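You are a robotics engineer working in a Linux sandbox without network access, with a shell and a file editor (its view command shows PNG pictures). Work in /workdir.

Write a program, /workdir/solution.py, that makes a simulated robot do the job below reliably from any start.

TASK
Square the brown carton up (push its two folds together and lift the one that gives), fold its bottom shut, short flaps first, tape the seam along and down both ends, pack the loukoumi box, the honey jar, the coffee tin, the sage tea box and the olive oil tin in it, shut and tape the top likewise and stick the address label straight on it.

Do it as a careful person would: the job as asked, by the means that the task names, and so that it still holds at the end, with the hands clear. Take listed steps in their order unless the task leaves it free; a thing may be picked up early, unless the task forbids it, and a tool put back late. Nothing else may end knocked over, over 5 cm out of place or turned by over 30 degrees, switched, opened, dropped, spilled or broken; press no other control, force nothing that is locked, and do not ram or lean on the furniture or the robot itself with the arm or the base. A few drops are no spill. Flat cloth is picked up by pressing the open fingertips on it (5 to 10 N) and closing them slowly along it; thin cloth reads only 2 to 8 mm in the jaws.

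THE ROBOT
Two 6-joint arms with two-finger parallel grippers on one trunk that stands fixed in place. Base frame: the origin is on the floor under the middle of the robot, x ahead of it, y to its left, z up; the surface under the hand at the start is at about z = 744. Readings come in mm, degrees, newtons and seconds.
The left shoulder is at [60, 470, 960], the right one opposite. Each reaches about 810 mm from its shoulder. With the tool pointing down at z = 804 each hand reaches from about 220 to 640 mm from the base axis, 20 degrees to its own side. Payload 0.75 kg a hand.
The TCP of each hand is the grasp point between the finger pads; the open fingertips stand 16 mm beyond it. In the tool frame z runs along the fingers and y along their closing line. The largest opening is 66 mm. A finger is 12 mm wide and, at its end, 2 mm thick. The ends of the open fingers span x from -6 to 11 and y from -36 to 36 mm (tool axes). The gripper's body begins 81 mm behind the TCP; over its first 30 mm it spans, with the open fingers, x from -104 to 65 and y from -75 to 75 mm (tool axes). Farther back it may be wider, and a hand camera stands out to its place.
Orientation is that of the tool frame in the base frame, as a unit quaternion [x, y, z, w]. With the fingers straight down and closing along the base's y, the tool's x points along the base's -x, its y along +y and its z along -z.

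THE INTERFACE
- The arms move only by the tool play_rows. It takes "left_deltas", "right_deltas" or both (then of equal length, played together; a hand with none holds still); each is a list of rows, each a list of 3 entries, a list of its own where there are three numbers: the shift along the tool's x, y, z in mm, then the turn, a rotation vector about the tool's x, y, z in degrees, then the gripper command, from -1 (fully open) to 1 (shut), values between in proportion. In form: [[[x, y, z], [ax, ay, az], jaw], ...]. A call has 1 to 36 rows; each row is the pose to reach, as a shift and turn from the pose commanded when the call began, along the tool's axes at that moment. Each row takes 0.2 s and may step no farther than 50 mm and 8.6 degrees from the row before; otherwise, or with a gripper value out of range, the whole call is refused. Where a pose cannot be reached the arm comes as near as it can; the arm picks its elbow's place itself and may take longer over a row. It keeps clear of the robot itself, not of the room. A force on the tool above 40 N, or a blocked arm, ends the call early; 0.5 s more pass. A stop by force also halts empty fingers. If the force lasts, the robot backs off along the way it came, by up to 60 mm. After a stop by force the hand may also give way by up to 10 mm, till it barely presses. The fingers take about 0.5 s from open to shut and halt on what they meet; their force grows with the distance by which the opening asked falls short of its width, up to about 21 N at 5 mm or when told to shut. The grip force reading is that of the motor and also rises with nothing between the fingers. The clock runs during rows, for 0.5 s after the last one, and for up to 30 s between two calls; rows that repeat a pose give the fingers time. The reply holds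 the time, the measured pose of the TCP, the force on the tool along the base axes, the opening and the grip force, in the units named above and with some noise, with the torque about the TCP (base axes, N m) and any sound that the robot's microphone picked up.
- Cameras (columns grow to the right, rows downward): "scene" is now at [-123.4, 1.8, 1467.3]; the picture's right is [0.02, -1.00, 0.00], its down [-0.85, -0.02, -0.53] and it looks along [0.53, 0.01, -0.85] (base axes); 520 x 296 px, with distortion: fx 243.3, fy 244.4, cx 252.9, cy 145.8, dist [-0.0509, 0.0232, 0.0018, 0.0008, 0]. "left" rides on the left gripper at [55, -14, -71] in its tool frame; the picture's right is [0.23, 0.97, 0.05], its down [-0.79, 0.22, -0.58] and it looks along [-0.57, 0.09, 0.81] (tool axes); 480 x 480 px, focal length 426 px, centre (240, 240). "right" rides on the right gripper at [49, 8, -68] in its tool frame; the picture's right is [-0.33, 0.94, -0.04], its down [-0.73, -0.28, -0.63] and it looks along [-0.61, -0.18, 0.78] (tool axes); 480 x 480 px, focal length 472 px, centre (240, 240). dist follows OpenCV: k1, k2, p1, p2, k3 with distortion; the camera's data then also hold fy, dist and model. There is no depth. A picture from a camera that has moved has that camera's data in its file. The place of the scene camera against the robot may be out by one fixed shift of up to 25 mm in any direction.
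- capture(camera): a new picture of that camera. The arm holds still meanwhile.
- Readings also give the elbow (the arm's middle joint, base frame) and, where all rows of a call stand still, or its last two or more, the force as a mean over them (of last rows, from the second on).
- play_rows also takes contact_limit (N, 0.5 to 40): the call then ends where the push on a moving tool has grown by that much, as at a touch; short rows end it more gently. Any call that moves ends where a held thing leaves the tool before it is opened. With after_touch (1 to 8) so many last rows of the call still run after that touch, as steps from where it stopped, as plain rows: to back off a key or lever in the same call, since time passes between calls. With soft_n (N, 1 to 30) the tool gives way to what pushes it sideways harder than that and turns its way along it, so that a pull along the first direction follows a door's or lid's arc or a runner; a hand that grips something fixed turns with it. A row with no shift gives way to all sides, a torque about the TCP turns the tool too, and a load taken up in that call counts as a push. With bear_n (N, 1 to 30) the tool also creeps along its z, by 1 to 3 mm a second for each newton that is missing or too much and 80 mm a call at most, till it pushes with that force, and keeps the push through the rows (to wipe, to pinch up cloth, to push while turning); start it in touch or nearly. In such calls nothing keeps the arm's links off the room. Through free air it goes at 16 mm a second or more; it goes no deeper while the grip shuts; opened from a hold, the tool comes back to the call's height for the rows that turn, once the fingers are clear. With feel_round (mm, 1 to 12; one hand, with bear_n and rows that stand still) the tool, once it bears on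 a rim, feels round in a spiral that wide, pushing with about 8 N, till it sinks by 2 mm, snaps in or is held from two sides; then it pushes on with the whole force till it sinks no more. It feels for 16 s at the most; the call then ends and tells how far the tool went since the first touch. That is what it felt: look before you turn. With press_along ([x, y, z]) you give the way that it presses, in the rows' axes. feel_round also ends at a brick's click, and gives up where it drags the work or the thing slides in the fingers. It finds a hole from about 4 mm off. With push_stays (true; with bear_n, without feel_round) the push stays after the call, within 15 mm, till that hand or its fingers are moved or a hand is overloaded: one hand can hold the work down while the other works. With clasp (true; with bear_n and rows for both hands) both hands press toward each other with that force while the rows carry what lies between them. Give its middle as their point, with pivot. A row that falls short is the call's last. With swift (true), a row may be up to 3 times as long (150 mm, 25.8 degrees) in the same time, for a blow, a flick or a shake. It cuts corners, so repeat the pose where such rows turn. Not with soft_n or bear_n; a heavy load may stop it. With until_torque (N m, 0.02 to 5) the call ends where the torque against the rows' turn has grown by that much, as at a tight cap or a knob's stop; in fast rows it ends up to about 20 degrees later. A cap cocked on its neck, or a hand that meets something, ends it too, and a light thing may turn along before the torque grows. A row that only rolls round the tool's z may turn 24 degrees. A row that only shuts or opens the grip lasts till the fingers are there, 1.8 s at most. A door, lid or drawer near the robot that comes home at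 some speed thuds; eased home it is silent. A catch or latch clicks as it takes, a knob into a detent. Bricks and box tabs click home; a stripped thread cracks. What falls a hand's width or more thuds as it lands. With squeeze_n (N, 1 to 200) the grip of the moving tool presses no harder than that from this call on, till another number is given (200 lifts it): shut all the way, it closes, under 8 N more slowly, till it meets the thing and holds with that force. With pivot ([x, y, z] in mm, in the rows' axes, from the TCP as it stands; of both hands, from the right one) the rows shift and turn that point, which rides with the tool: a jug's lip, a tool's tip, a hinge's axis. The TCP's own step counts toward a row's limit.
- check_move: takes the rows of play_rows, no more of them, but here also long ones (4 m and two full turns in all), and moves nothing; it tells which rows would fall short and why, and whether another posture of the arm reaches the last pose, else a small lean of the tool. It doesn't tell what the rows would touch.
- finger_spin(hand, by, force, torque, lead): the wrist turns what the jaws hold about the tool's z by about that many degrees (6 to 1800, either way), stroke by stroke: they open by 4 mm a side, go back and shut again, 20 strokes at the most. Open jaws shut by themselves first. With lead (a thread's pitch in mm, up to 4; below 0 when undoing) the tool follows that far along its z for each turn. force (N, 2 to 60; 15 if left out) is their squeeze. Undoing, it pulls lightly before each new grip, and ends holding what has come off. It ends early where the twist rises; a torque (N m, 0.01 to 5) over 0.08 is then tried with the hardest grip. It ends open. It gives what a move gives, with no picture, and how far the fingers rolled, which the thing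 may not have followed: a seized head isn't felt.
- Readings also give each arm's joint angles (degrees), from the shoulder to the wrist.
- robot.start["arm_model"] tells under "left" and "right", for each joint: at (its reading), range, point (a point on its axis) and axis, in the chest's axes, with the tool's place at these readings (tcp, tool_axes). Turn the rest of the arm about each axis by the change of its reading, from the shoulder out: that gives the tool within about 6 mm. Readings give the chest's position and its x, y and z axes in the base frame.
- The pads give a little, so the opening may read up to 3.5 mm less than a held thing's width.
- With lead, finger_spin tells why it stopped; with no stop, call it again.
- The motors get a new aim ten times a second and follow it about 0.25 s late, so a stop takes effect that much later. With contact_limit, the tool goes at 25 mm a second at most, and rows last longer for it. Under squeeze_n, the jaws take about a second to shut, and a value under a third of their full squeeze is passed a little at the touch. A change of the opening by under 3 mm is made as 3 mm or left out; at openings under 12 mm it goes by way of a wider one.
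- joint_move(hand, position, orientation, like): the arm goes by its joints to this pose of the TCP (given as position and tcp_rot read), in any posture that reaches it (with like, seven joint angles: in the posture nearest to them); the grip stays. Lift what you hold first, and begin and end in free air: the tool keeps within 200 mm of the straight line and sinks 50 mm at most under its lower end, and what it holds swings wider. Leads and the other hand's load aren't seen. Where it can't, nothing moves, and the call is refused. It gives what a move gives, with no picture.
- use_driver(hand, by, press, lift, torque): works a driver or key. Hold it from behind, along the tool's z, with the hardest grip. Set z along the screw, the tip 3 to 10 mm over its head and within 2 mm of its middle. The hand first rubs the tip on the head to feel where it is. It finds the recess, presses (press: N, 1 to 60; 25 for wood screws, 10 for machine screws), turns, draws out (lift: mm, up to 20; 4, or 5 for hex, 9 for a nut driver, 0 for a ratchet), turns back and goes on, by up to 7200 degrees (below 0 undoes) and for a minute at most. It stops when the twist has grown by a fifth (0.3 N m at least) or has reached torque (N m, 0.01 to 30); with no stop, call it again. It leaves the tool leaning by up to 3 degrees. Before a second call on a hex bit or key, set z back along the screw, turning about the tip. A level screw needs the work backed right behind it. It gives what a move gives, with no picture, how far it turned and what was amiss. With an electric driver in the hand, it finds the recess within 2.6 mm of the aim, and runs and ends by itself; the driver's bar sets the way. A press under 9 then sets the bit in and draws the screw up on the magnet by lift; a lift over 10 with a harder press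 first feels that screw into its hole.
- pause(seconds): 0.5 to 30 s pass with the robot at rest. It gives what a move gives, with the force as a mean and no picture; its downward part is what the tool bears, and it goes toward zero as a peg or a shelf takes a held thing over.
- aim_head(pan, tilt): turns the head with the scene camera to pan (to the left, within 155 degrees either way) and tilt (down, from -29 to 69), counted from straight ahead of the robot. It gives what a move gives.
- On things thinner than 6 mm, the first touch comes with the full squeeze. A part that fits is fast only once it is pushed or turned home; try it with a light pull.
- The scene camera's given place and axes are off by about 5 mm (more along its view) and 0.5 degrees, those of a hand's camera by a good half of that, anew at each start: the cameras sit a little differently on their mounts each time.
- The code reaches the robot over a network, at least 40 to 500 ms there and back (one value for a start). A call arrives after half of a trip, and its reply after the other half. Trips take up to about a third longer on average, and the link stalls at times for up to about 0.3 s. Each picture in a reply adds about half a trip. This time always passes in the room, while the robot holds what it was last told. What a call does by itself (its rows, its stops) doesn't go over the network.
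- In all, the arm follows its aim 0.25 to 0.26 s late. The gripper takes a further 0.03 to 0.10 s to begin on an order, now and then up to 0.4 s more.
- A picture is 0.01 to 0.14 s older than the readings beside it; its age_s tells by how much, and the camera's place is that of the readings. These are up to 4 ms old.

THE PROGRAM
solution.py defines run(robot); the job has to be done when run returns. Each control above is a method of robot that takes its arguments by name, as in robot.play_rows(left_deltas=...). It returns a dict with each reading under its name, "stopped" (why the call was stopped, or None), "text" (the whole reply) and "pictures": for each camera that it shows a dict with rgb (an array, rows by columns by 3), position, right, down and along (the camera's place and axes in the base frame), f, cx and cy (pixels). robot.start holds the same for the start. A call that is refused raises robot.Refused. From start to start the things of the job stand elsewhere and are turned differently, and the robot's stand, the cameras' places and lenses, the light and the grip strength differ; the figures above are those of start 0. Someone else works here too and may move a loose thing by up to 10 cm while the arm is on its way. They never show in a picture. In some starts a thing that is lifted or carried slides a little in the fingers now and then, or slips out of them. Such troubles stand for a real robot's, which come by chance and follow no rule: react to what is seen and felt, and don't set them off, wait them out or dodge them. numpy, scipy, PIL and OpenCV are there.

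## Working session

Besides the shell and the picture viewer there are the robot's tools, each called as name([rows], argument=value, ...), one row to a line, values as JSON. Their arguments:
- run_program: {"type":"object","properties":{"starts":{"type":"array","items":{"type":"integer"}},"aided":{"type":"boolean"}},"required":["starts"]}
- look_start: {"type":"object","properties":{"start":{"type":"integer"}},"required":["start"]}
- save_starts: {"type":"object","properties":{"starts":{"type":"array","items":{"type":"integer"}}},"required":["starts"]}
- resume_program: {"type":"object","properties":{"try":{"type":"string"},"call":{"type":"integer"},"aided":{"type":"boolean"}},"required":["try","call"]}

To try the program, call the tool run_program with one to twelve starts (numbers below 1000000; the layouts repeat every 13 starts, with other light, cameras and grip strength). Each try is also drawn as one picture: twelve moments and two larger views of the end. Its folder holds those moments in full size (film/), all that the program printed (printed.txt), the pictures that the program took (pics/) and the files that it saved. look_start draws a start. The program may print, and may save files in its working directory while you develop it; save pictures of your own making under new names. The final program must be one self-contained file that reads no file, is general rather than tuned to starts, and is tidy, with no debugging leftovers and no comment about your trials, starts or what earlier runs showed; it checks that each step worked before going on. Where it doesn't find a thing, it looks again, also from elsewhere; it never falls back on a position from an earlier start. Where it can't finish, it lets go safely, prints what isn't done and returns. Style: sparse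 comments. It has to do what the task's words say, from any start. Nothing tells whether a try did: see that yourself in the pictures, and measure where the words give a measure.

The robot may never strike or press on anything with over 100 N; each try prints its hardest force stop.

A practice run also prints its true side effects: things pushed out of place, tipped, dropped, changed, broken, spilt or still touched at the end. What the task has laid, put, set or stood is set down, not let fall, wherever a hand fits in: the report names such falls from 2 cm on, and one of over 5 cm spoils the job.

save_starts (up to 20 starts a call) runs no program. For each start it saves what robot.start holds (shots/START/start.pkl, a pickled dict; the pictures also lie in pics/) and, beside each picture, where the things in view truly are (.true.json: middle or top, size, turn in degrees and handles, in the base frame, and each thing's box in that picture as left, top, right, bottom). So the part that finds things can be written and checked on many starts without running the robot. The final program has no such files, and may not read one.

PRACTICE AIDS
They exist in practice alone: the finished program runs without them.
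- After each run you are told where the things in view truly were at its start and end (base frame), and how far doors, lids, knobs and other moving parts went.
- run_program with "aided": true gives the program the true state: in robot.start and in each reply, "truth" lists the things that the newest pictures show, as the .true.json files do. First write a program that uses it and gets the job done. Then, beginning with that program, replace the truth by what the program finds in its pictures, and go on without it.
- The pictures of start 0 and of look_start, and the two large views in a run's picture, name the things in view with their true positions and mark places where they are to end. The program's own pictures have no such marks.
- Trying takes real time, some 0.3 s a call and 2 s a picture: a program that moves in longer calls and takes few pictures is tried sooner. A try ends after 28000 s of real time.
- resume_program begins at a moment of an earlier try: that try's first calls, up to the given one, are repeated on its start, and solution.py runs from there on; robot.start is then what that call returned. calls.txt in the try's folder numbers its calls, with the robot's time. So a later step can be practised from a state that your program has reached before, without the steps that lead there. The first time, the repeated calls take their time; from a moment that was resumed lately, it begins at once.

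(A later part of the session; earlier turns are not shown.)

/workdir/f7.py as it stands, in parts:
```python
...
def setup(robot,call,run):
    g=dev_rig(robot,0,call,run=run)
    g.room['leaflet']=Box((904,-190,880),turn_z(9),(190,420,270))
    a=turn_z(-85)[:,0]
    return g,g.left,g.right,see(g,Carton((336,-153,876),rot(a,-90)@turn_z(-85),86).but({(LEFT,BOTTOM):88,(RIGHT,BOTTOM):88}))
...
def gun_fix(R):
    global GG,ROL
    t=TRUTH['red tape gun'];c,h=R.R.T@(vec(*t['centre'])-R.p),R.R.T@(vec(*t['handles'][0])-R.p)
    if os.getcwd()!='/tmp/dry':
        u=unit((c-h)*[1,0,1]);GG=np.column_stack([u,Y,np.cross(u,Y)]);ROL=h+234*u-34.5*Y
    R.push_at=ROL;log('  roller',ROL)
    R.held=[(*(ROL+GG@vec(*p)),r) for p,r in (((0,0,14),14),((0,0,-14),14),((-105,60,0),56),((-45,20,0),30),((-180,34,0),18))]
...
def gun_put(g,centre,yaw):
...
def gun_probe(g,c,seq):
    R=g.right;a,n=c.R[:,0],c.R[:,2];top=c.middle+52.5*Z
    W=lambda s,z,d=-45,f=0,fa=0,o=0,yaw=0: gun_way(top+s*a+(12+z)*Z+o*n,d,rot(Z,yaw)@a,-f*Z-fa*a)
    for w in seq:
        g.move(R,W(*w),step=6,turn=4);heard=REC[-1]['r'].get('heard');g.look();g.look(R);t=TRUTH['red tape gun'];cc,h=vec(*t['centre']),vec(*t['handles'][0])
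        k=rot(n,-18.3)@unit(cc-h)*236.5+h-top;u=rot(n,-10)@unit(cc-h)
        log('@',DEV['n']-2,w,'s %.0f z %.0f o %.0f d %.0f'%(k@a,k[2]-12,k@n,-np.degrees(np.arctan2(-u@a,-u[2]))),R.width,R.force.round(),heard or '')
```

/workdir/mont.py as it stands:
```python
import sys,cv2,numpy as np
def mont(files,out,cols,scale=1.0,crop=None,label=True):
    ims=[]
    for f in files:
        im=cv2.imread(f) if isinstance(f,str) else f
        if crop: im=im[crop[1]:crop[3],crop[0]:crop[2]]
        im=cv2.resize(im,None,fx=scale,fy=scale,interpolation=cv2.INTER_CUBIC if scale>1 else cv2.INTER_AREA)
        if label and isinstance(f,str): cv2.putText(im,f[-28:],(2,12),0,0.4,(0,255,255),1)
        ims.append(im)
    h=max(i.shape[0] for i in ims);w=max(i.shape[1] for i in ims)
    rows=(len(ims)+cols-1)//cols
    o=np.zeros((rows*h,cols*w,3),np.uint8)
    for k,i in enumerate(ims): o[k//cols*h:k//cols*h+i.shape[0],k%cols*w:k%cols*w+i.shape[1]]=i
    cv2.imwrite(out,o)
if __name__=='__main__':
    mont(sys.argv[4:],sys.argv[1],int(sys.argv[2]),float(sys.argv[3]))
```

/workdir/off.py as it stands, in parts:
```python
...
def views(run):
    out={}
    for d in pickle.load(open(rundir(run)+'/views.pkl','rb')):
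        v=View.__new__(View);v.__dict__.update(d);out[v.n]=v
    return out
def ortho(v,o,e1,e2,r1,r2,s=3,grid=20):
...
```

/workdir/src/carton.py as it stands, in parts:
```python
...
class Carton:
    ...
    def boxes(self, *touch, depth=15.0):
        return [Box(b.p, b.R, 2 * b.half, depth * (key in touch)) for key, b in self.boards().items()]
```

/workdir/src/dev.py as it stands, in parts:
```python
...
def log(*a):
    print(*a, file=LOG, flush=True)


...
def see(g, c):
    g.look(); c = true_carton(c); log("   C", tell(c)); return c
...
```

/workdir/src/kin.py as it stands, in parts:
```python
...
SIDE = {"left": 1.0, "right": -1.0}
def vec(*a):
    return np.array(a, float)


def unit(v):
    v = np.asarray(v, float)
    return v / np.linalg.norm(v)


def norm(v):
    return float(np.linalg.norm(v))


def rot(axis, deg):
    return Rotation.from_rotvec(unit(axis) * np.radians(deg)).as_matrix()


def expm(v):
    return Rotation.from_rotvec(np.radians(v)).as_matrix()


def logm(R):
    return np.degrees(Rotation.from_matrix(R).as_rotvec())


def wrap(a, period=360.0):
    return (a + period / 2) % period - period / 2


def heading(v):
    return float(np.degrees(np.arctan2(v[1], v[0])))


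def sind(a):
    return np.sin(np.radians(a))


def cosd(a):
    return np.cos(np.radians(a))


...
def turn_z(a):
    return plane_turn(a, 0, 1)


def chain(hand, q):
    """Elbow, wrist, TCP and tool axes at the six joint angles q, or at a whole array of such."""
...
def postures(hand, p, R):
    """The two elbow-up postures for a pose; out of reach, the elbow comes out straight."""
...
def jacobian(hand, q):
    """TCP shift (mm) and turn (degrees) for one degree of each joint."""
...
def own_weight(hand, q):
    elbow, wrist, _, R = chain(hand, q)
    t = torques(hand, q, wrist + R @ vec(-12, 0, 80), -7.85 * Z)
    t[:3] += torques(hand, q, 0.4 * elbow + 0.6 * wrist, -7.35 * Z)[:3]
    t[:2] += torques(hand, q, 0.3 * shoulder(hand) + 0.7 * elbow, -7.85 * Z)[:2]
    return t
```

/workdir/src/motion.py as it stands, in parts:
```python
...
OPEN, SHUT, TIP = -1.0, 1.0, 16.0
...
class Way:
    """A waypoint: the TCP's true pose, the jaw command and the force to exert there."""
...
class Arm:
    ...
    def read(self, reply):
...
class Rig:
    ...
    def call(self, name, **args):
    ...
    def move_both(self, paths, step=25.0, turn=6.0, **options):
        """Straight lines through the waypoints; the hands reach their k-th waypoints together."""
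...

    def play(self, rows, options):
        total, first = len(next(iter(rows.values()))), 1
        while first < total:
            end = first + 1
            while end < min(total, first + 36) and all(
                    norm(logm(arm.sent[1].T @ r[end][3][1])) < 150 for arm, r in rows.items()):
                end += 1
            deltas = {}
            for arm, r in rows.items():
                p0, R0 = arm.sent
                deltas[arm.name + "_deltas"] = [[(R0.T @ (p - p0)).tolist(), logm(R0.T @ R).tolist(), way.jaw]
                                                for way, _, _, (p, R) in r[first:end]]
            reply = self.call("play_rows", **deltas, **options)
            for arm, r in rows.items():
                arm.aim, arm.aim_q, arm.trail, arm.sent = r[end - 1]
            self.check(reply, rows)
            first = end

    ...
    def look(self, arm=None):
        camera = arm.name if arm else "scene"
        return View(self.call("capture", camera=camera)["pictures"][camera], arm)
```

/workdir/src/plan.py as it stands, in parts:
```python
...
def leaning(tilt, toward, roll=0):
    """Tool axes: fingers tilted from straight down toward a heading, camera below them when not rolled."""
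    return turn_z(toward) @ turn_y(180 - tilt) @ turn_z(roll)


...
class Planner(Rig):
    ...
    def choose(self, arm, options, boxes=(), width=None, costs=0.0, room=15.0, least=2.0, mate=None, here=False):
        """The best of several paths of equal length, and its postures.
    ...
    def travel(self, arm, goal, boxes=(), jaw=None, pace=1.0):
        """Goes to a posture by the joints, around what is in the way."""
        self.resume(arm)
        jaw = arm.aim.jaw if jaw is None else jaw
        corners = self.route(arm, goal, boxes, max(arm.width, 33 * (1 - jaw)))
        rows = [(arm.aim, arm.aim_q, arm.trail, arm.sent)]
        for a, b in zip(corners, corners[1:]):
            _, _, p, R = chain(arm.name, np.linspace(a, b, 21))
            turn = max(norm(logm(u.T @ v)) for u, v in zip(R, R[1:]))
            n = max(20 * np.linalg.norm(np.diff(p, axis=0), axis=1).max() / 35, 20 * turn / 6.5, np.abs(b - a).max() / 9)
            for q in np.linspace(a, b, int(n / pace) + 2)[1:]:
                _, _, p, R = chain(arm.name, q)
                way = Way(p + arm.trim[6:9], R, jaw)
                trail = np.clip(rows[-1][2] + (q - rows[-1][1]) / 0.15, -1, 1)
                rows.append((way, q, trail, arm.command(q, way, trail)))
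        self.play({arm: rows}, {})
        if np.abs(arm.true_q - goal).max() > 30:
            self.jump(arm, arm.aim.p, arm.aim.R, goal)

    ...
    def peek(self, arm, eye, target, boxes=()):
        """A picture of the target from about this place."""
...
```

View /workdir/v/a.png

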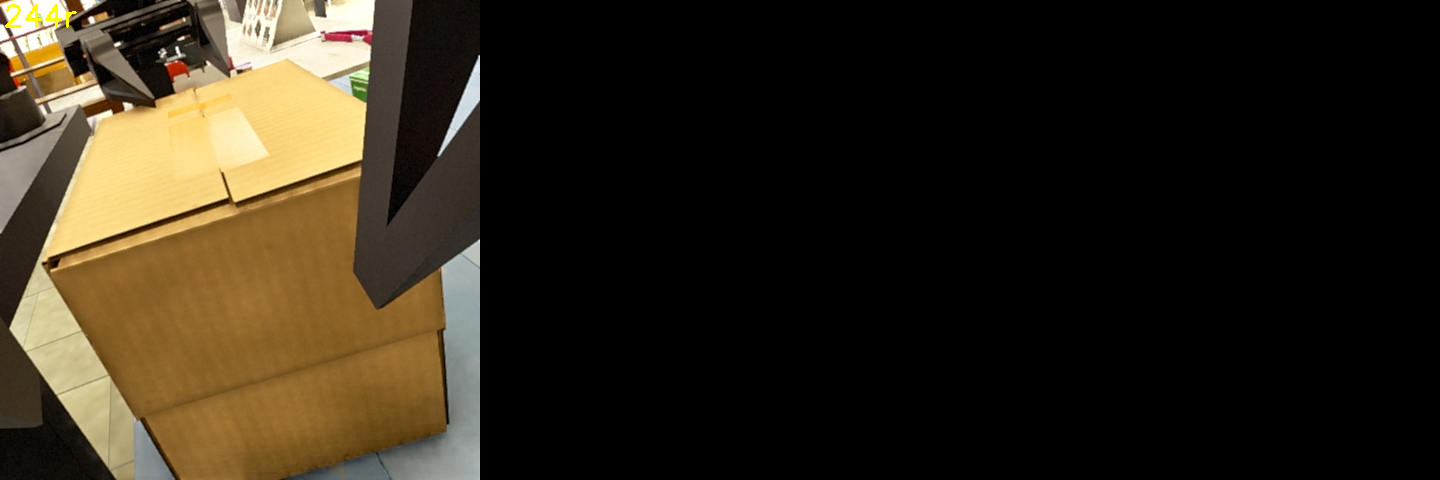

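```bash
cd /workdir && cat > e8.py <<'E'
def main(robot):
    g,L,R,c=setup(robot,156,46);T=g.table
    g.look(R);gun_fix(R)
    g.call('aim_head',pan=-25,tilt=48)
    gun_probe(g,c,[(30,0,-30,6),(50,0,-20,6),(70,0,-10,6),(90,0,0,6),(110,0,8,6),(115,10,0),(200,10,-10),(240,-84,-10)])
    gun_put(g,(618,-587),40)
    a,n=c.R[:,0],c.R[:,2];top=c.middle+52.5*Z
    g.peek(R,top+90*a+220*Z,top+50*a,c.boxes())
    u=vec(cosd(41),sind(41),0);p=vec(619,-588,T+53)+140*u-51*np.cross(Z,u);g.peek(R,p+vec(0,0,135),p,c.boxes())
E
./mk f7.py e8.py && python3 dry.py 46 156
```

```text
dry ok
```

resume_program(try="046_start0", call=156, aided=true)

```text
start 0: the program ran to its end; ended at 344 s after 38 calls; force stops 0; side effects: gift carton back bottom is still touched; gift carton front bottom is still touched; picture: runs/051_start0/film.png
truly, at the start (base frame, mm): loukoumi box middle [358.0, 102.0, 761.0], turned 27.0 degrees; brown carton inside top [418.0, -147.0, 828.0], turned -81.0 degrees; honey jar middle [561.0, 271.0, 775.0], turned -93.0 degrees; coffee tin middle [426.0, 236.0, 782.0], turned 5.0 degrees; sage tea box middle [335.0, 230.0, 779.0], turned -167.0 degrees; olive oil tin middle [671.0, 144.0, 782.0], turned -80.0 degrees; address label middle [486.0, 102.0, 819.0], turned -76.0 degrees; brown carton left bottom flap middle [370.0, -115.0, 753.0], turned to 0.0 degrees (shut 90.0, open 0.0); brown carton front bottom flap middle [372.0, -155.0, 746.0], turned to 0.0 degrees (shut 90.0, open 0.0); label feeder middle [511.0, 108.0, 782.0], turned -76.0 degrees; brown carton left wall middle [456.0, -101.0, 753.0], turned to 2.0 degrees (shut 90.0, open 0.0); brown carton back bottom flap middle [398.0, -313.0, 756.0], turned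 to 0.0 degrees (shut 90.0, open 0.0); brown carton left top flap middle [542.0, -87.0, 753.0], turned to 0.0 degrees (shut 90.0, open 0.0); brown carton back wall middle [488.0, -298.0, 756.0], turned to 178.0 degrees (shut 90.0, open 0.0); brown carton front top flap middle [552.0, -126.0, 746.0], turned to 0.0 degrees (shut 90.0, open 0.0); brown carton back top flap middle [578.0, -284.0, 756.0], turned to 0.0 degrees (shut 90.0, open 0.0)
truly, at the end (base frame, mm): brown carton middle [339.0, -227.0, 876.0], turned -91.0 degrees; loukoumi box middle [358.0, 102.0, 761.0], turned 27.0 degrees; brown carton inside top [421.0, -228.0, 920.0], turned -91.0 degrees; honey jar middle [561.0, 271.0, 775.0], turned -93.0 degrees; coffee tin middle [426.0, 236.0, 782.0], turned 5.0 degrees; sage tea box middle [335.0, 230.0, 779.0], turned -167.0 degrees; olive oil tin middle [671.0, 144.0, 782.0], turned -80.0 degrees; address label middle [486.0, 102.0, 819.0], turned -76.0 degrees; brown carton left bottom flap middle [420.0, -150.0, 923.0], turned to 90.0 degrees (shut 90.0, open 0.0); brown carton left wall middle [422.0, -109.0, 876.0], turned to 87.6 degrees (shut 90.0, open 0.0); brown carton front bottom flap middle [380.0, -227.0, 926.0], turned to 90.3 degrees (shut 90.0, open 0.0); brown carton back bottom flap middle [462.0, -235.0, 926.0], turned to 90.3 degrees (shut 90.0, open 0.0); brown carton left top flap middle [422.0, -109.0, 788.0], turned to -0.0 degrees (shut 90.0, open 0.0); red tape gun middle [618.0, -588.0, 773.0], turned 41.0 degrees; brown carton front top flap middle [339.0, -227.0, 784.0], turned to -0.0 degrees (shut 90.0, open 0.0); calculator middle [945.0, -540.0, 754.0], turned -99.0 degrees
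truly, parts that move: brown carton left bottom flap turns from 90 (shut) to 0 (open) degrees: 0 at the start, 0 to 90 on the way, 90 at the end; brown carton front bottom flap turns from 90 (shut) to 0 (open) degrees: 0 at the start, 0 to 90.3 on the way, 90.3 at the end; brown carton left wall turns from 90 (shut) to 0 (open) degrees: 2 at the start, 2 to 87.6 on the way, 87.6 at the end; brown carton back bottom flap turns from 90 (shut) to 0 (open) degrees: 0 at the start, 0 to 90.3 on the way, 90.3 at the end; brown carton left top flap turns from 90 (shut) to 0 (open) degrees: 0 at the start, 0 to 0 on the way, -0 at the end; brown carton back wall turns from 90 (shut) to 0 (open) degrees: 178 at the start, 92.4 to 178 on the way, 92.4 at the end; brown carton front top flap turns from 90 (shut) to 0 (open) degrees: 0 at the start, 0 to 0 on the way, -0 at the end; brown carton back top flap turns from 90 (shut) to 0 (open) degrees: 0 at the start, 0 to 0 on the way, 0 at the end
```

```bash
cd /workdir && ./lq | grep -e '^@' -e Trou -e snap; python3 - <<'E'
from off import *
V=views('last');k=sorted(V)
a=turn_z(-91)[:,0]
i1=ortho(V[k[-2]],vec(421,-231,928),a,np.cross(Z,a),(-70,130),(-50,50),3)
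u=vec(cosd(41),sind(41),0)
i2=ortho(V[k[-1]],vec(619,-588,744+53),u,np.cross(Z,u),(80,180),(-80,-5),6,10)
im=np.zeros((450,1200,3),np.uint8);im[:300,:600]=i1;im[:,600:]=i2;cv2.imwrite('v/a.png',im)
E
```

```text
@ 160 (30, 0, -30, 6) s 24 z 0 o 0 d -32 21.7 [-7 0 -5] rip
@ 163 (50, 0, -20, 6) s 42 z 0 o -1 d -22 21.7 [-9 -2 -7] rip
@ 166 (70, 0, -10, 6) s 65 z 0 o -2 d -11 21.7 [-9 -2 -9] rip
@ 169 (90, 0, 0, 6) s 82 z -0 o -2 d -2 21.7 [-10 -6 -10] rip
@ 172 (110, 0, 8, 6) s 100 z -0 o -2 d 6 21.7 [-10 -7 -10] rip
@ 175 (115, 10, 0) s 109 z 11 o 0 d -1 21.7 [14 6 8] 
@ 178 (200, 10, -10) s 194 z 11 o -2 d -11 21.7 [12 1 4] 
181 !! ['heard: snap']
@ 181 (240, -84, -10) s 234 z -82 o 0 d -11 21.7 [11 -1 1] snap
```

View /workdir/v/a.png

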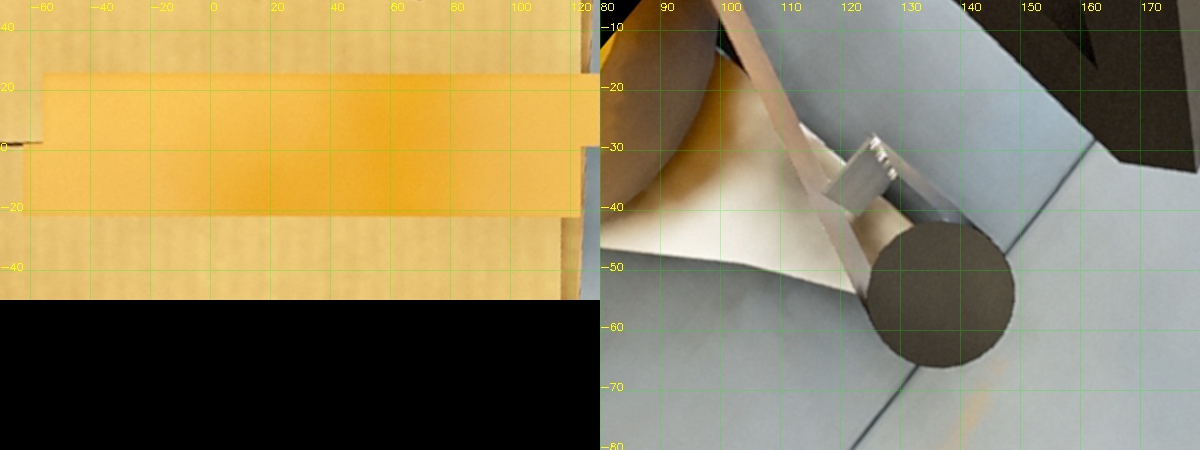

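```bash
cd /workdir && cat > e8.py <<'E'
def main(robot):
    g,L,R,c=setup(robot,156,46);T=g.table
    g.look(R);gun_fix(R)
    g.call('aim_head',pan=-25,tilt=48)
    gun_probe(g,c,[(10,0,-80,8),(30,0,-80,8),(50,0,-85,8),(70,0,-90,8),(90,0,-92,8),(110,0,-92,8),(122,0,-88,4),(134,-6,-88,1,2),(132,-18,-90,0,6),(126,-18,-90,0,8),(122,-18,-90,0,10),(122,-35,-90,0,10),(122,-55,-90,0,10),(122,-75,-90,0,10),(124,-60,-70,0,8),(124,-60,-50,0,8),(126,-60,-35,0,8),(130,-60,-20,0,6),(180,-60,-20),(260,-84,-10)])
    gun_put(g,(618,-587),40)
    a,n=c.R[:,0],c.R[:,2];top=c.middle+52.5*Z
    g.peek(R,top+300*a+80*Z,top+124*a-20*Z,c.boxes());see(g,c)
E
./mk f7.py e8.py && python3 dry.py 46 156
```

```text
dry ok
```

resume_program(try="046_start0", call=156, aided=true)

```text
start 0: the program ran to its end; ended at 356 s after 72 calls; force stops 0; side effects: gift carton back bottom is still touched; gift carton front bottom is still touched; picture: runs/052_start0/film.png
truly, at the start (base frame, mm): loukoumi box middle [358.0, 102.0, 761.0], turned 27.0 degrees; brown carton inside top [418.0, -147.0, 828.0], turned -81.0 degrees; honey jar middle [561.0, 271.0, 775.0], turned -93.0 degrees; coffee tin middle [426.0, 236.0, 782.0], turned 5.0 degrees; sage tea box middle [335.0, 230.0, 779.0], turned -167.0 degrees; olive oil tin middle [671.0, 144.0, 782.0], turned -80.0 degrees; address label middle [486.0, 102.0, 819.0], turned -76.0 degrees; brown carton left bottom flap middle [370.0, -115.0, 753.0], turned to 0.0 degrees (shut 90.0, open 0.0); brown carton front bottom flap middle [372.0, -155.0, 746.0], turned to 0.0 degrees (shut 90.0, open 0.0); label feeder middle [511.0, 108.0, 782.0], turned -76.0 degrees; brown carton left wall middle [456.0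, -101.0, 753.0], turned to 2.0 degrees (shut 90.0, open 0.0); brown carton back bottom flap middle [398.0, -313.0, 756.0], turned to 0.0 degrees (shut 90.0, open 0.0); brown carton left top flap middle [542.0, -87.0, 753.0], turned to 0.0 degrees (shut 90.0, open 0.0); brown carton back wall middle [488.0, -298.0, 756.0], turned to 178.0 degrees (shut 90.0, open 0.0); brown carton front top flap middle [552.0, -126.0, 746.0], turned to 0.0 degrees (shut 90.0, open 0.0); brown carton back top flap middle [578.0, -284.0, 756.0], turned to 0.0 degrees (shut 90.0, open 0.0)
truly, at the end (base frame, mm): brown carton middle [341.0, -224.0, 876.0], turned -90.0 degrees; loukoumi box middle [358.0, 102.0, 761.0], turned 27.0 degrees; brown carton inside top [422.0, -224.0, 920.0], turned -90.0 degrees; honey jar middle [561.0, 271.0, 775.0], turned -93.0 degrees; coffee tin middle [426.0, 236.0, 782.0], turned 5.0 degrees; sage tea box middle [335.0, 230.0, 779.0], turned -167.0 degrees; olive oil tin middle [671.0, 144.0, 782.0], turned -80.0 degrees; address label middle [486.0, 102.0, 819.0], turned -76.0 degrees; brown carton left bottom flap middle [421.0, -146.0, 923.0], turned to 90.0 degrees (shut 90.0, open 0.0); brown carton left wall middle [423.0, -106.0, 876.0], turned to 87.6 degrees (shut 90.0, open 0.0); brown carton front bottom flap middle [381.0, -224.0, 926.0], turned to 90.3 degrees (shut 90.0, open 0.0); brown carton back bottom flap middle [463.0, -231.0, 926.0], turned to 90.3 degrees (shut 90.0, open 0.0); brown carton right wall middle [422.0, -349.0, 876.0], turned to 87.6 degrees (shut 90.0, open 0.0); brown carton left top flap middle [423.0, -106.0, 788.0], turned to -0.0 degrees (shut 90.0, open 0.0); brown carton back wall middle [504.0, -231.0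, 876.0], turned to 92.4 degrees (shut 90.0, open 0.0); brown carton right bottom flap middle [424.0, -309.0, 923.0], turned to 90.0 degrees (shut 90.0, open 0.0)
truly, parts that move: brown carton left bottom flap turns from 90 (shut) to 0 (open) degrees: 0 at the start, 0 to 90 on the way, 90 at the end; brown carton front bottom flap turns from 90 (shut) to 0 (open) degrees: 0 at the start, 0 to 90.3 on the way, 90.3 at the end; brown carton left wall turns from 90 (shut) to 0 (open) degrees: 2 at the start, 2 to 87.6 on the way, 87.6 at the end; brown carton back bottom flap turns from 90 (shut) to 0 (open) degrees: 0 at the start, 0 to 90.3 on the way, 90.3 at the end; brown carton left top flap turns from 90 (shut) to 0 (open) degrees: 0 at the start, 0 to 0 on the way, -0 at the end; brown carton back wall turns from 90 (shut) to 0 (open) degrees: 178 at the start, 92.4 to 178 on the way, 92.4 at the end; brown carton front top flap turns from 90 (shut) to 0 (open) degrees: 0 at the start, 0 to 0 on the way, -0 at the end; brown carton back top flap turns from 90 (shut) to 0 (open) degrees: 0 at the start, 0 to 0 on the way, 0 at the end
```

```bash
cd /workdir && ./lq | grep -e '^@' -e Trou -e snap -e ' C '; python3 sheet.py last r 226 999 3 1
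```

```text
 C mid [421 -231 876] yaw -91  open 88 B[90, 90, 90, 90] T[0, 0, 0, 0]
@ 160 (10, 0, -80, 8) s 8 z -0 o -3 d -82 22.0 [2 0 2] rip, rip
@ 163 (30, 0, -80, 8) s 27 z -1 o -2 d -82 22.0 [-7 6 -0] 
@ 166 (50, 0, -85, 8) s 48 z 1 o -2 d -87 22.0 [-7 6 -1] 
@ 169 (70, 0, -90, 8) s 67 z 1 o -1 d -92 22.0 [-7 6 0] 
@ 172 (90, 0, -92, 8) s 87 z -0 o -0 d -93 22.0 [-6 6 1] 
175 !! ['heard: snap']
@ 175 (110, 0, -92, 8) s 107 z 1 o 1 d -94 22.0 [-6 6 1] snap
@ 178 (122, 0, -88, 4) s 121 z 1 o -0 d -89 22.0 [1 1 -8] 
@ 181 (134, -6, -88, 1, 2) s 133 z -9 o 0 d -87 21.7 [-7 8 -2] 
@ 184 (132, -18, -90, 0, 6) s 135 z -19 o 2 d -90 21.7 [1 -4 -1] rip
@ 187 (126, -18, -90, 0, 8) s 129 z -18 o 2 d -90 21.7 [8 -12 -9] 
@ 190 (122, -18, -90, 0, 10) s 127 z -19 o 2 d -89 21.7 [8 -13 -10] rip
@ 193 (122, -35, -90, 0, 10) s 126 z -36 o 6 d -89 21.7 [-1 -4 1] rip
@ 196 (122, -55, -90, 0, 10) s 127 z -57 o 5 d -89 22.0 [-5 -0 1] 
@ 199 (122, -75, -90, 0, 10) s 132 z -96 o 8 d -84 22.4 [-6 2 1] 
@ 202 (124, -60, -70, 0, 8) s 132 z -75 o 4 d -65 23.2 [4 -6 -8] 
@ 205 (124, -60, -50, 0, 8) s 132 z -65 o 3 d -46 23.2 [2 -2 -8] 
208 !! ['heard: snap']
@ 208 (126, -60, -35, 0, 8) s 134 z -61 o 5 d -32 22.8 [2 -3 -9] snap
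@ 211 (130, -60, -20, 0, 6) s 144 z -54 o 10 d -16 23.2 [-1 -3 -7] 
@ 214 (180, -60, -20) s 201 z -60 o 4 d -14 22.8 [-8 3 -10] 
@ 217 (260, -84, -10) s 285 z -83 o 4 d -4 22.8 [4 -1 1] 
 C mid [422 -228 876] yaw -90  open 88 B[90, 90, 90, 90] T[0, 0, 0, 0]
1
```

View /workdir/v/a.png

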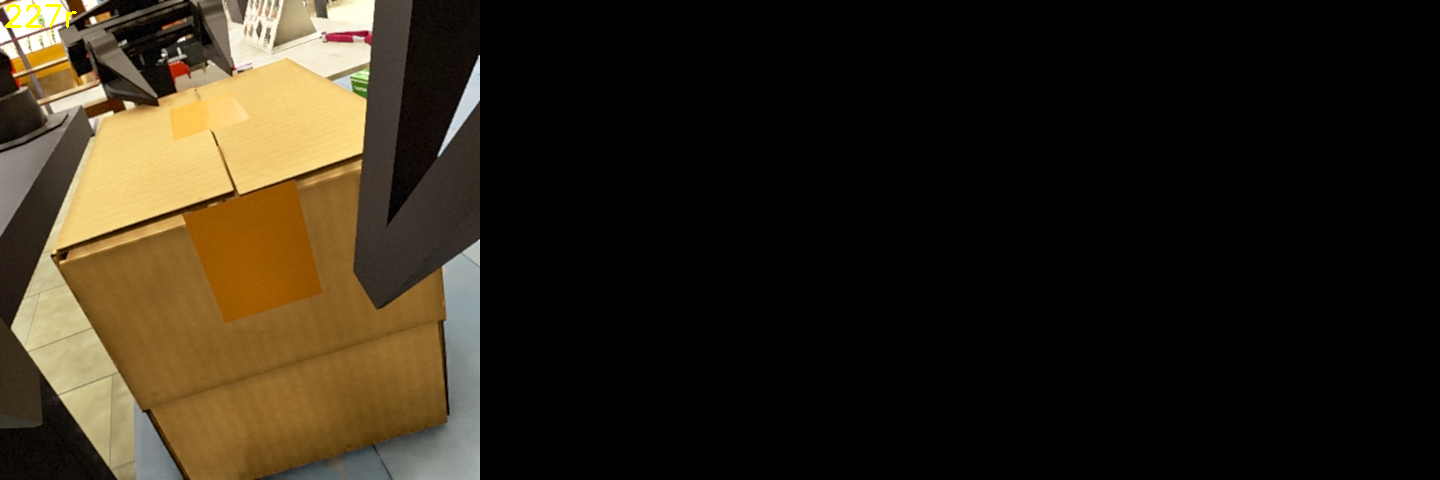

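```bash
cd /workdir && cat > e8.py <<'E'
def flip(g,c,m1,f=12):
    T=g.table;a=unit(c.R[:,0]*[1,1,0]);m0=c.middle*[1,1,0];m1=vec(*m1,0)
    def W(arm,o,t,out,z,tilt,push,sense):
        s=-arm.side
        RR=rot(np.cross(Z,-s*a),tilt*o[0])@rot(a,sense*180*t)@leaning(90,heading(-s*a),o[1])
        return Way(m0+t*(m1-m0)+s*(124+out)*a+(T+z)*Z-RR@vec(2,0,TIP),RR,OPEN,-s*push*a)
    seq=[(0,45,150,1,0),(0,12,130,1,0),(0,2,130,1,0),(0,2,130,1,f),(0,2,150,1,f),(0,0,205,0,f)]+[(t/6,0,205,0,f) for t in range(1,7)]+[(1,2,110,1,f),(1,2,50,1,f),(1,2,54,1,0),(1,25,58,1,0),(1,50,150,1,0)]
    best=[]
    for sense in (1,-1):
        try:
            pl={h:(g.choose(h,[[W(h,(k,r),*s,sense) for s in seq] for k in (25,35) for r in (0,180)],[c.boxes()]+[[]]*(len(seq)-1),66,mate=False),g.rating[0]) for h in g.arms}
            best.append((sum(p[1] for p in pl.values()),sense,pl))
        except Trouble as e: log(e)
    _,sense,pl=max(best)
    for h in g.arms: g.travel(h,pl[h][0][1][0],c.boxes(),OPEN)
    for i,j in ((1,5),(5,7),(7,9),(9,12),(12,14),(14,17)):
        g.move_both({h:pl[h][0][0][i:j] for h in g.arms},step=8);c=see(g,c)
    return c
def main(robot):
    g,L,R,c=setup(robot,198,48);T=g.table
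    g.call('aim_head',pan=-12,tilt=48)
    c=flip(g,c,(421,-235))
E
./mk f7.py e8.py && python3 dry.py 48 198; grep -e chose -e room /tmp/dry/log.txt
```

```text
[] Traceback (most recent call last):
    reply = getattr(self.robot, name)(**args)
    if norm(d-pd)>50 or norm(logm(pr.T@expm(r)))>8.6: raise s.Refused('row too long')
Fake.Refused: row too long

During handling of the above exception, another exception occurred:

Traceback (most recent call last):
<run_path>.Trouble: play_rows was refused: row too long


   chose l of 4 score -4.9 gap 24.8 tilt 55 toward -91 [ 44.  40.  76.  66.  40. -90.] 0.0s
   chose r of 4 score -4.7 gap 25.2 tilt 65 toward 89 [ -21.   24.  113.   59.   84. -140.] 0.0s
   chose l of 4 score -6.8 gap 24.8 tilt 55 toward -91 [  44.   40.   76. -114.  -40.   90.] 0.0s
   chose r of 4 score -3.8 gap 30.2 tilt 55 toward 89 [-18.  20. 113.  53.  78.  45.] 0.0s
```

```bash
cd /workdir && sed -i 's|20 \* turn / 6.5|20 * turn / 5.8|' src/plan.py && ./mk f7.py e8.py && python3 dry.py 48 198
```

```text
[] Traceback (most recent call last):
    reply = getattr(self.robot, name)(**args)
    if norm(d-pd)>50 or norm(logm(pr.T@expm(r)))>8.6: raise s.Refused('row too long')
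Fake.Refused: row too long

During handling of the above exception, another exception occurred:

Traceback (most recent call last):
<run_path>.Trouble: play_rows was refused: row too long
```

```bash
cd /workdir && sed -i "s|raise s.Refused('row too long')|raise s.Refused(f'row too long {h} {norm(d-pd):.0f} {norm(logm(pr.T@expm(r))):.1f} row {k[h+\"_deltas\"].index([d,r,j])}')|" dry.py && python3 dry.py 48 198 | tail -3
```

```text
<run_path>.Trouble: play_rows was refused: row too long left 56 4.5 row 0
```

```bash
cd /workdir && tail -22 /tmp/dry/log.txt | head -9 | cut -c1-150; python3 - <<'E'
from off import *
for r in pickle.load(open('runs/048_start0/rec.pkl','rb'))[-30:]:
    if 'left' in r: print(r['n'],r['left']['sent'][0],r['left']['aim'][0],r['left']['aim_q'],r['left']['load'])
E
```

```text
199 pic scene
   C mid [ 421. -231.  876.] yaw -91 up [-0.0, -1.0, 0.0] open 88 B[90, 88, 90, 90] T[0, 0, 0, 0]
   chose l of 4 score -4.9 gap 24.8 tilt 55 toward -91 [ 44.  40.  76.  66.  40. -90.] 0.0s
   chose r of 4 score -4.7 gap 25.2 tilt 65 toward 89 [ -21.   24.  113.   59.   84. -140.] 0.0s
   chose l of 4 score -6.8 gap 24.8 tilt 55 toward -91 [  44.   40.   76. -114.  -40.   90.] 0.0s
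   chose r of 4 score -3.8 gap 30.2 tilt 55 toward 89 [-18.  20. 113.  53.  78.  45.] 0.0s
r(self.robot, name)(**args)
    if norm(d-pd)>50 or norm(logm(pr.T@expm(r)))>8.6: raise s.Refused(f'row too long {h} {norm(d-pd):.0f} {norm(logm(pr.T@expm(r))):.1f} row {k[h+"_de
Fake.Refused: row too long left 56 4.5 row 0
145 [ 408.7 -112.9 1029. ] [ 406.8 -119.  1025.1] [ 53.9  36.5  60.   36.3  33.7 111.2] (0.0, array([0., 0., 0.]), array([0., 0., 0.]), [])
146 [ 420.1 -116.6 1020.2] [ 418.1 -122.7 1016.2] [ 53.5  37.8  60.9  40.3  29.3 132.4] (0.0, array([0., 0., 0.]), array([0., 0., 0.]), [])
147 [ 417.4 -115.   919.6] [ 418.1 -122.7  939.2] [ 53.5  42.3  67.9  58.8  21.7 112. ] (0.0, array([0., 0., 0.]), array([0., 0., 0.]), [])
191 [ 411.7  -90.8 1063.8] [ 411.3  -97.6 1034.2] [ 52.5  31.5  68.2  42.9  29.2 129.2] (0.0, array([0., 0., 0.]), array([0., 0., 0.]), [])
```

```bash
cd /workdir && python3 - <<'E'
from off import *
for r in pickle.load(open('runs/047_start0/rec.pkl','rb')):
    if r['n']>=146: print(r['n'],r['r']['left_position'],r['r']['left_ft_force'],r['left']['sent'][0] if 'left' in r else '', vec(*r['kw']['left_deltas'][-1][0]) if 'left' in r else '')
    if r['n']==191: print(chain('left',r['left']['aim_q'])[2], r['left']['q'],r['left']['true_q'],r['left']['aim'][2],r['left']['trail'])
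E
```

```text
146 [418.1, -117.0, 1011.8] [-0.4, 2.2, 2.6] [ 420.1 -116.6 1020.2] [-7.2 -8.4  9.9]
147 [419.5, -119.2, 935.4] [-1.1, 1.3, 13.0] [ 417.4 -115.   919.6] [-88.1  -5.9  48.4]
150 [419.5, -119.2, 935.3] [-0.6, 1.7, 12.3]  
152 [419.5, -119.1, 935.0] [-0.3, 1.8, 12.0]  
156 [419.5, -119.1, 935.0] [-1.2, 1.0, 11.2]  
160 [419.5, -119.1, 935.0] [-1.4, 1.6, 12.6]  
163 [419.5, -119.1, 935.0] [0.0, 1.3, 11.9]  
164 [419.5, -119.1, 935.0] [-0.6, 2.1, 12.4]  
167 [419.5, -119.1, 935.0] [-0.8, 1.7, 11.9]  
170 [419.5, -119.1, 935.0] [0.0, 1.9, 12.7]  
173 [419.6, -119.1, 935.0] [-0.3, 2.3, 12.4]  
176 [419.6, -119.1, 935.0] [-1.6, 2.5, 12.6]  
179 [419.6, -119.1, 935.0] [-0.9, 1.6, 12.0]  
182 [419.6, -119.1, 935.0] [-1.4, 1.1, 12.9]  
185 [419.6, -119.1, 935.0] [-1.4, 1.5, 13.0]  
188 [419.6, -119.1, 935.0] [-0.2, 1.4, 13.4]  
191 [411.2, -92.3, 1033.3] [0.6, -0.9, -6.1] [ 411.7  -90.8 1063.8] [108.5  10.3 -97.7]
[ 411.7  -96.7 1033.4] [ 51.9  31.3  68.2  43.2  31.2 133.2] [ 52.4  31.4  67.9  42.6  29.7 129.6] [0. 0. 0.] [-1. -1. -1. -1.  1.  1.]
```

```bash
cd /workdir && python3 - <<'E'
s=open('src/motion.py').read()
s=s.replace('''    def play(self, rows, options):
''','''    def play(self, rows, options):
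        k = 1
        while k < len(next(iter(rows.values()))):
            steps = [(r, r[k][3][0] - r[k - 1][3][0], logm(r[k - 1][3][1].T @ r[k][3][1])) for r in rows.values()]
            if all(norm(shift) < 48 and norm(turn) < 8.3 for _, shift, turn in steps):
                k += 1
                continue
            for r, shift, turn in steps:
                p, R = r[k - 1][3]
                r.insert(k, (*r[k][:3], (p + shift / 2, R @ expm(turn / 2))))
''')
open('src/motion.py','w').write(s)
E
./mk f7.py e8.py && python3 dry.py 48 198
```

```text
dry ok
```

resume_program(try="048_start0", call=198, aided=true)

```text
start 0: the program ran to its end; ended at 361 s after 14 calls; force stops 1, the hardest at 52 N; side effects: gift carton right is still touched; picture: runs/053_start0/film.png
truly, at the start (base frame, mm): loukoumi box middle [358.0, 102.0, 761.0], turned 27.0 degrees; brown carton inside top [418.0, -147.0, 828.0], turned -81.0 degrees; honey jar middle [561.0, 271.0, 775.0], turned -93.0 degrees; coffee tin middle [426.0, 236.0, 782.0], turned 5.0 degrees; sage tea box middle [335.0, 230.0, 779.0], turned -167.0 degrees; olive oil tin middle [671.0, 144.0, 782.0], turned -80.0 degrees; address label middle [486.0, 102.0, 819.0], turned -76.0 degrees; brown carton left bottom flap middle [370.0, -115.0, 753.0], turned to 0.0 degrees (shut 90.0, open 0.0); brown carton front bottom flap middle [372.0, -155.0, 746.0], turned to 0.0 degrees (shut 90.0, open 0.0); label feeder middle [511.0, 108.0, 782.0], turned -76.0 degrees; brown carton left wall middle [456.0, -101.0, 753.0], turned to 2.0 degrees (shut 90.0, open 0.0); brown carton back bottom flap middle [398.0, -313.0, 756.0], turned to 0.0 degrees (shut 90.0, open 0.0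); brown carton left top flap middle [542.0, -87.0, 753.0], turned to 0.0 degrees (shut 90.0, open 0.0); brown carton back wall middle [488.0, -298.0, 756.0], turned to 178.0 degrees (shut 90.0, open 0.0); brown carton front top flap middle [552.0, -126.0, 746.0], turned to 0.0 degrees (shut 90.0, open 0.0); brown carton back top flap middle [578.0, -284.0, 756.0], turned to 0.0 degrees (shut 90.0, open 0.0)
truly, at the end (base frame, mm): brown carton middle [400.0, -237.0, 876.0], turned -86.0 degrees; loukoumi box middle [358.0, 102.0, 761.0], turned 27.0 degrees; brown carton inside top [481.0, -231.0, 920.0], turned -86.0 degrees; honey jar middle [561.0, 271.0, 775.0], turned -93.0 degrees; coffee tin middle [426.0, 236.0, 782.0], turned 5.0 degrees; sage tea box middle [335.0, 230.0, 779.0], turned -167.0 degrees; olive oil tin middle [671.0, 144.0, 782.0], turned -80.0 degrees; address label middle [486.0, 102.0, 819.0], turned -76.0 degrees; brown carton left wall middle [473.0, -112.0, 875.0], turned to 87.6 degrees (shut 90.0, open 0.0); brown carton right wall middle [490.0, -356.0, 875.0], turned to 87.6 degrees (shut 90.0, open 0.0); brown carton left bottom flap middle [474.0, -153.0, 922.0], turned to 90.0 degrees (shut 90.0, open 0.0); brown carton left top flap middle [472.0, -112.0, 788.0], turned to -0.0 degrees (shut 90.0, open 0.0); brown carton front bottom flap middle [440.0, -234.0, 926.0], turned to 90.3 degrees (shut 90.0, open 0.0); brown carton back bottom flap middle [523.0, -234.0, 925.0], turned to 90.3 degrees (shut 90.0, open 0.0); brown carton front top flap middle [398.0, -237.0, 784.0], turned to -0.7 degrees (shut 90.0, open 0.0); label feeder middle [511.0, 108.0, 782.0], turned -76.0 degrees
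truly, parts that move: brown carton left bottom flap turns from 90 (shut) to 0 (open) degrees: 0 at the start, 0 to 90 on the way, 90 at the end; brown carton front bottom flap turns from 90 (shut) to 0 (open) degrees: 0 at the start, 0 to 90.3 on the way, 90.3 at the end; brown carton left wall turns from 90 (shut) to 0 (open) degrees: 2 at the start, 2 to 87.6 on the way, 87.6 at the end; brown carton back bottom flap turns from 90 (shut) to 0 (open) degrees: 0 at the start, 0 to 90.3 on the way, 90.3 at the end; brown carton left top flap turns from 90 (shut) to 0 (open) degrees: 0 at the start, 0 to 0 on the way, -0 at the end; brown carton back wall turns from 90 (shut) to 0 (open) degrees: 178 at the start, 178 to 178 on the way, 178 at the end; brown carton front top flap turns from 90 (shut) to 0 (open) degrees: 0 at the start, -4.2 to 0 on the way, -0.7 at the end; brown carton back top flap turns from 90 (shut) to 0 (open) degrees: 0 at the start, 0 to 0 on the way, 0 at the end
```

```bash
cd /workdir && ./lq; python3 sheet.py last s 201 999 6 0.53
```

```text
 C mid [421 -231 876] yaw -91  open 88 B[90, 88, 90, 90] T[0, 0, 0, 0]
201 l p [422 -47 902] e [-0.6 0.6 0.4]  F [-3 3 2] w 65.7
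202 r p [424 -422 899] e [-1.3 0.8 2.7]  F [8 -3 -5] w 65.4
203 r p [418 -415 902] e [-1.3 0.6 3.2]  F [8 -2 -6] w 65.4
204 l p [426 -90 906] e [3.7 1.2 4.7]  F [-0 3 -6] w 65.7
204 r p [417 -374 901] e [-2.4 -1.5 2.1]  F [-0 -3 -6] w 65.4
 C mid [421 -230 876] yaw -88  open 88 B[90, 88, 90, 90] T[0, 0, 0, 0]
206 l p [419 -95 951] e [-4.4 -3.3 3.6]  F [-8 8 4] w 65.7
206 r p [419 -370 949] e [-1.3 2 1.4]  F [-4 2 2] w 65.4
 C mid [421 -229 876] yaw -88  open 88 B[90, 88, 90, 90] T[0, 0, 0, 0]
208 l p [422 -96 956] e [-2.6 -3.2 7.4]  F [-6 7 4] w 64.6
208 r p [421 -371 955] e [-0.3 2.3 5.9]  F [-2 1 5] w 63.8
 C mid [446 -230 874] yaw -88  open 88 B[90, 88, 90, 90] T[-4, 0, 0, 0]
210 l p [419 -100 955] e [-2.8 -4.8 4.2]  F [9 -10 -5] w 65.7
210 r p [417 -372 953] e [-2.6 3.2 1.8]  F [8 -1 -6] w 65.4
 C mid [469 -232 875] yaw -88  open 88 B[90, 88, 90, 90] T[-2, 0, 0, 0]
212 !! ['stops so far: 1, the hardest at 52 N', 'stopped in row 12 (right hand): the force on the tool passed its limit at 52 N (the readings are from after the stop); the commanded pose is now the measured one']
212 l p [426 -98 893] e [4 -1.3 87.7]  F [5 -8 -0] w 65.7
212 r p [436 -372 927] e [16.7 3.1 124.6]  F [-4 1 5] w 65.4
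Traceback (most recent call last):
<run_path>.Trouble: the arm was stopped: stopped in row 12 (right hand): the force on the tool passed its limit at 52 N (the readings are from after the stop); the commanded pose is now the measured one

4
```

View /workdir/v/a.png

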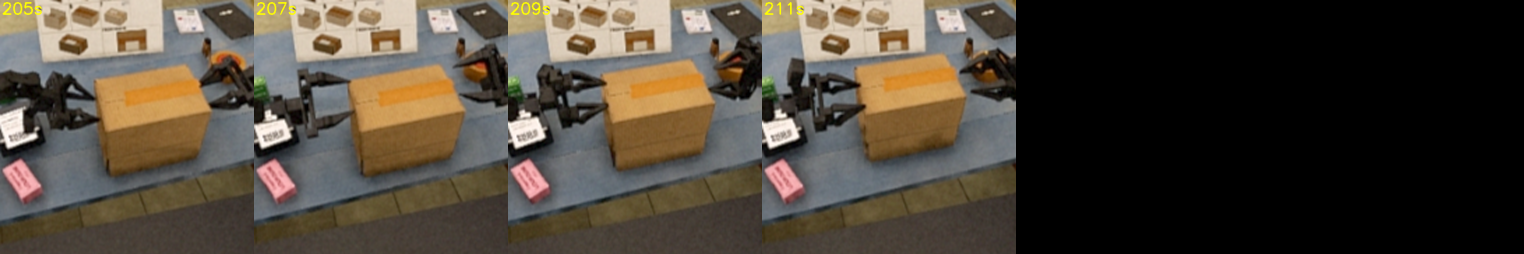

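```bash
cd /workdir && cat > t.py <<'E'
from off import *
rows=[];seen=set()
for d in sorted(glob.glob('runs/*/rec.pkl')):
    try: rec=pickle.load(open(d,'rb'))
    except: continue
    for r in rec:
        if not isinstance(r,dict): continue
        for h in SIDE:
            if h in r and r[h].get('sent') is not None and not r['r']['stopped']:
                key=(h,r['n'],tuple(r['r'][h+'_position']))
                if key in seen: continue
                seen.add(key)
                q=r[h]['q'];qc=sorted(postures(h,*r[h]['sent']),key=lambda x:np.abs(wrap(x-q)).sum())[0]
                J=jacobian(h,q);F=vec(*r['r'][h+'_ft_force']);M=vec(*r['r'][h+'_moment'])
                t=np.degrees(J[:3]).T@F/1000+J[3:].T@M
                if abs(q[4])>15: rows.append((wrap(q-qc),t,own_weight(h,q),r[h]['trail'],norm(r[h]['aim'][2])))
E_,Tq,W,TR=[np.array([r[i] for r in rows]) for i in range(4)];P=np.array([r[4] for r in rows])
print(len(rows));np.set_printoptions(precision=3)
for j in range(6):
    A=np.column_stack([Tq[:,j],W[:,j],np.ones(len(rows))]);x=least_squares(lambda x:A@x-E_[:,j],np.zeros(3),loss='soft_l1',f_scale=.05).x
    f=P==0;B=np.column_stack([TR[:,j],TR[:,j]*np.abs(W[:,j]),W[:,j]])[f];y=least_squares(lambda x:B@x-Tq[f,j],np.zeros(3),loss='soft_l1',f_scale=.1).x
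    print(j,x,'res',np.median(np.abs(A@x-E_[:,j])).round(3),'sd t',Tq[:,j].std().round(2),'fric Nm',y,np.median(np.abs(B@y-Tq[f,j])).round(3))
E
python3 t.py
```

```text
603
0 [ 0.366  0.    -0.07 ] res 0.253 sd t 1.64 fric Nm [-0.14  0.    0.  ] 0.498
1 [0.248 0.015 0.793] res 0.429 sd t 2.72 fric Nm [ 0.99  -0.239  0.074] 1.167
2 [0.181 0.079 0.147] res 0.175 sd t 2.86 fric Nm [-0.501 -0.631  0.055] 0.828
3 [0.452 0.771 0.009] res 0.204 sd t 0.63 fric Nm [-0.087  0.502  0.67 ] 0.225
4 [ 0.033  0.579 -0.028] res 0.225 sd t 1.95 fric Nm [-0.037 -1.638  0.884] 1.713
5 [3.586 1.373 0.043] res 0.23 sd t 0.12 fric Nm [ 0.005 -0.342 -0.194] 0.04
```

```bash
cd /workdir && python3 - <<'E'
s=open('e8.py').read()
s=s[:s.index('def main')]
open('e9.py','w').write(s)
E
cat > e8.py <<'E'
def main(robot):
    g,L,R,c=setup(robot,203,53);T=g.table
    a=unit(c.R[:,0]*[1,1,0]);m0=c.middle*[1,1,0]
    W=lambda arm,out,z=130: Way(m0-arm.side*(124+out)*a+(T+z)*Z-arm.aim.R@vec(2,0,TIP),arm.aim.R)
    for out in (12,4,0,-3,-6,-9,-12,-15,-9,-3,3,9):
        g.move_both({h:[W(h,out)] for h in g.arms},step=6);log('@',out,[(round((h.tip-m0)@a,1),round(h.force@a,1)) for h in g.arms])
    rows=[[[0,0,0],[0,0,0],-1]]*15
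    r=g.call('play_rows',left_deltas=rows,right_deltas=rows,bear_n=8,clasp=True,pivot=(R.R.T@(c.middle-R.p)).tolist())
    log('@',[(round((h.tip-m0)@a,1),round(h.force@a,1)) for h in g.arms]);log(r['text'])
    g.call('pause',seconds=1)
    log('@',[(round((h.tip-m0)@a,1),round(h.force@a,1)) for h in g.arms]);see(g,c)
E
./mk f7.py e8.py && python3 dry.py 53 203
```

```text
dry ok
```

resume_program(try="053_start0", call=203, aided=true)

```text
start 0: the program ran to its end; ended at 362 s after 16 calls; force stops 0; side effects: gift carton right is still touched; gift carton left is still touched; picture: runs/054_start0/film.png
truly, at the start (base frame, mm): loukoumi box middle [358.0, 102.0, 761.0], turned 27.0 degrees; brown carton inside top [418.0, -147.0, 828.0], turned -81.0 degrees; honey jar middle [561.0, 271.0, 775.0], turned -93.0 degrees; coffee tin middle [426.0, 236.0, 782.0], turned 5.0 degrees; sage tea box middle [335.0, 230.0, 779.0], turned -167.0 degrees; olive oil tin middle [671.0, 144.0, 782.0], turned -80.0 degrees; address label middle [486.0, 102.0, 819.0], turned -76.0 degrees; brown carton left bottom flap middle [370.0, -115.0, 753.0], turned to 0.0 degrees (shut 90.0, open 0.0); brown carton front bottom flap middle [372.0, -155.0, 746.0], turned to 0.0 degrees (shut 90.0, open 0.0); label feeder middle [511.0, 108.0, 782.0], turned -76.0 degrees; brown carton left wall middle [456.0, -101.0, 753.0], turned to 2.0 degrees (shut 90.0, open 0.0); brown carton back bottom flap middle [398.0, -313.0, 756.0], turned to 0.0 degrees (shut 90.0, open 0.0); brown carton left top flap middle [542.0, -87.0, 753.0], turned to 0.0 degrees (shut 90.0, open 0.0); brown carton back wall middle [488.0, -298.0, 756.0], turned to 178.0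 degrees (shut 90.0, open 0.0); brown carton front top flap middle [552.0, -126.0, 746.0], turned to 0.0 degrees (shut 90.0, open 0.0); brown carton back top flap middle [578.0, -284.0, 756.0], turned to 0.0 degrees (shut 90.0, open 0.0)
truly, at the end (base frame, mm): brown carton middle [342.0, -228.0, 876.0], turned -89.0 degrees; loukoumi box middle [358.0, 102.0, 761.0], turned 27.0 degrees; brown carton inside top [424.0, -226.0, 920.0], turned -89.0 degrees; honey jar middle [561.0, 271.0, 775.0], turned -93.0 degrees; coffee tin middle [426.0, 236.0, 782.0], turned 5.0 degrees; sage tea box middle [335.0, 230.0, 779.0], turned -167.0 degrees; address label middle [486.0, 102.0, 819.0], turned -76.0 degrees; brown carton right wall middle [427.0, -351.0, 876.0], turned to 87.6 degrees (shut 90.0, open 0.0); brown carton left wall middle [422.0, -107.0, 876.0], turned to 87.6 degrees (shut 90.0, open 0.0); brown carton left bottom flap middle [421.0, -148.0, 923.0], turned to 90.0 degrees (shut 90.0, open 0.0); brown carton right top flap middle [427.0, -351.0, 788.0], turned to 0.0 degrees (shut 90.0, open 0.0); brown carton left top flap middle [422.0, -107.0, 788.0], turned to -0.0 degrees (shut 90.0, open 0.0); brown carton back bottom flap middle [465.0, -232.0, 926.0], turned to 90.2 degrees (shut 90.0, open 0.0); brown carton front bottom flap middle [383.0, -227.0, 926.0], turned to 90.2 degrees (shut 90.0, open 0.0); brown carton front top flap middle [342.0, -228.0, 784.0], turned to -0.0 degrees (shut 90.0, open 0.0); label feeder middle [511.0, 108.0, 782.0], turned -76.0 degrees
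truly, parts that move: brown carton left bottom flap turns from 90 (shut) to 0 (open) degrees: 0 at the start, 0 to 90 on the way, 90 at the end; brown carton front bottom flap turns from 90 (shut) to 0 (open) degrees: 0 at the start, 0 to 90.3 on the way, 90.2 at the end; brown carton left wall turns from 90 (shut) to 0 (open) degrees: 2 at the start, 2 to 87.6 on the way, 87.6 at the end; brown carton back bottom flap turns from 90 (shut) to 0 (open) degrees: 0 at the start, 0 to 90.3 on the way, 90.2 at the end; brown carton left top flap turns from 90 (shut) to 0 (open) degrees: 0 at the start, 0 to 0 on the way, -0 at the end; brown carton back wall turns from 90 (shut) to 0 (open) degrees: 178 at the start, 178 to 178 on the way, 178 at the end; brown carton front top flap turns from 90 (shut) to 0 (open) degrees: 0 at the start, 0 to 0 on the way, -0 at the end; brown carton back top flap turns from 90 (shut) to 0 (open) degrees: 0 at the start, 0 to 0 on the way, 0 at the end
```

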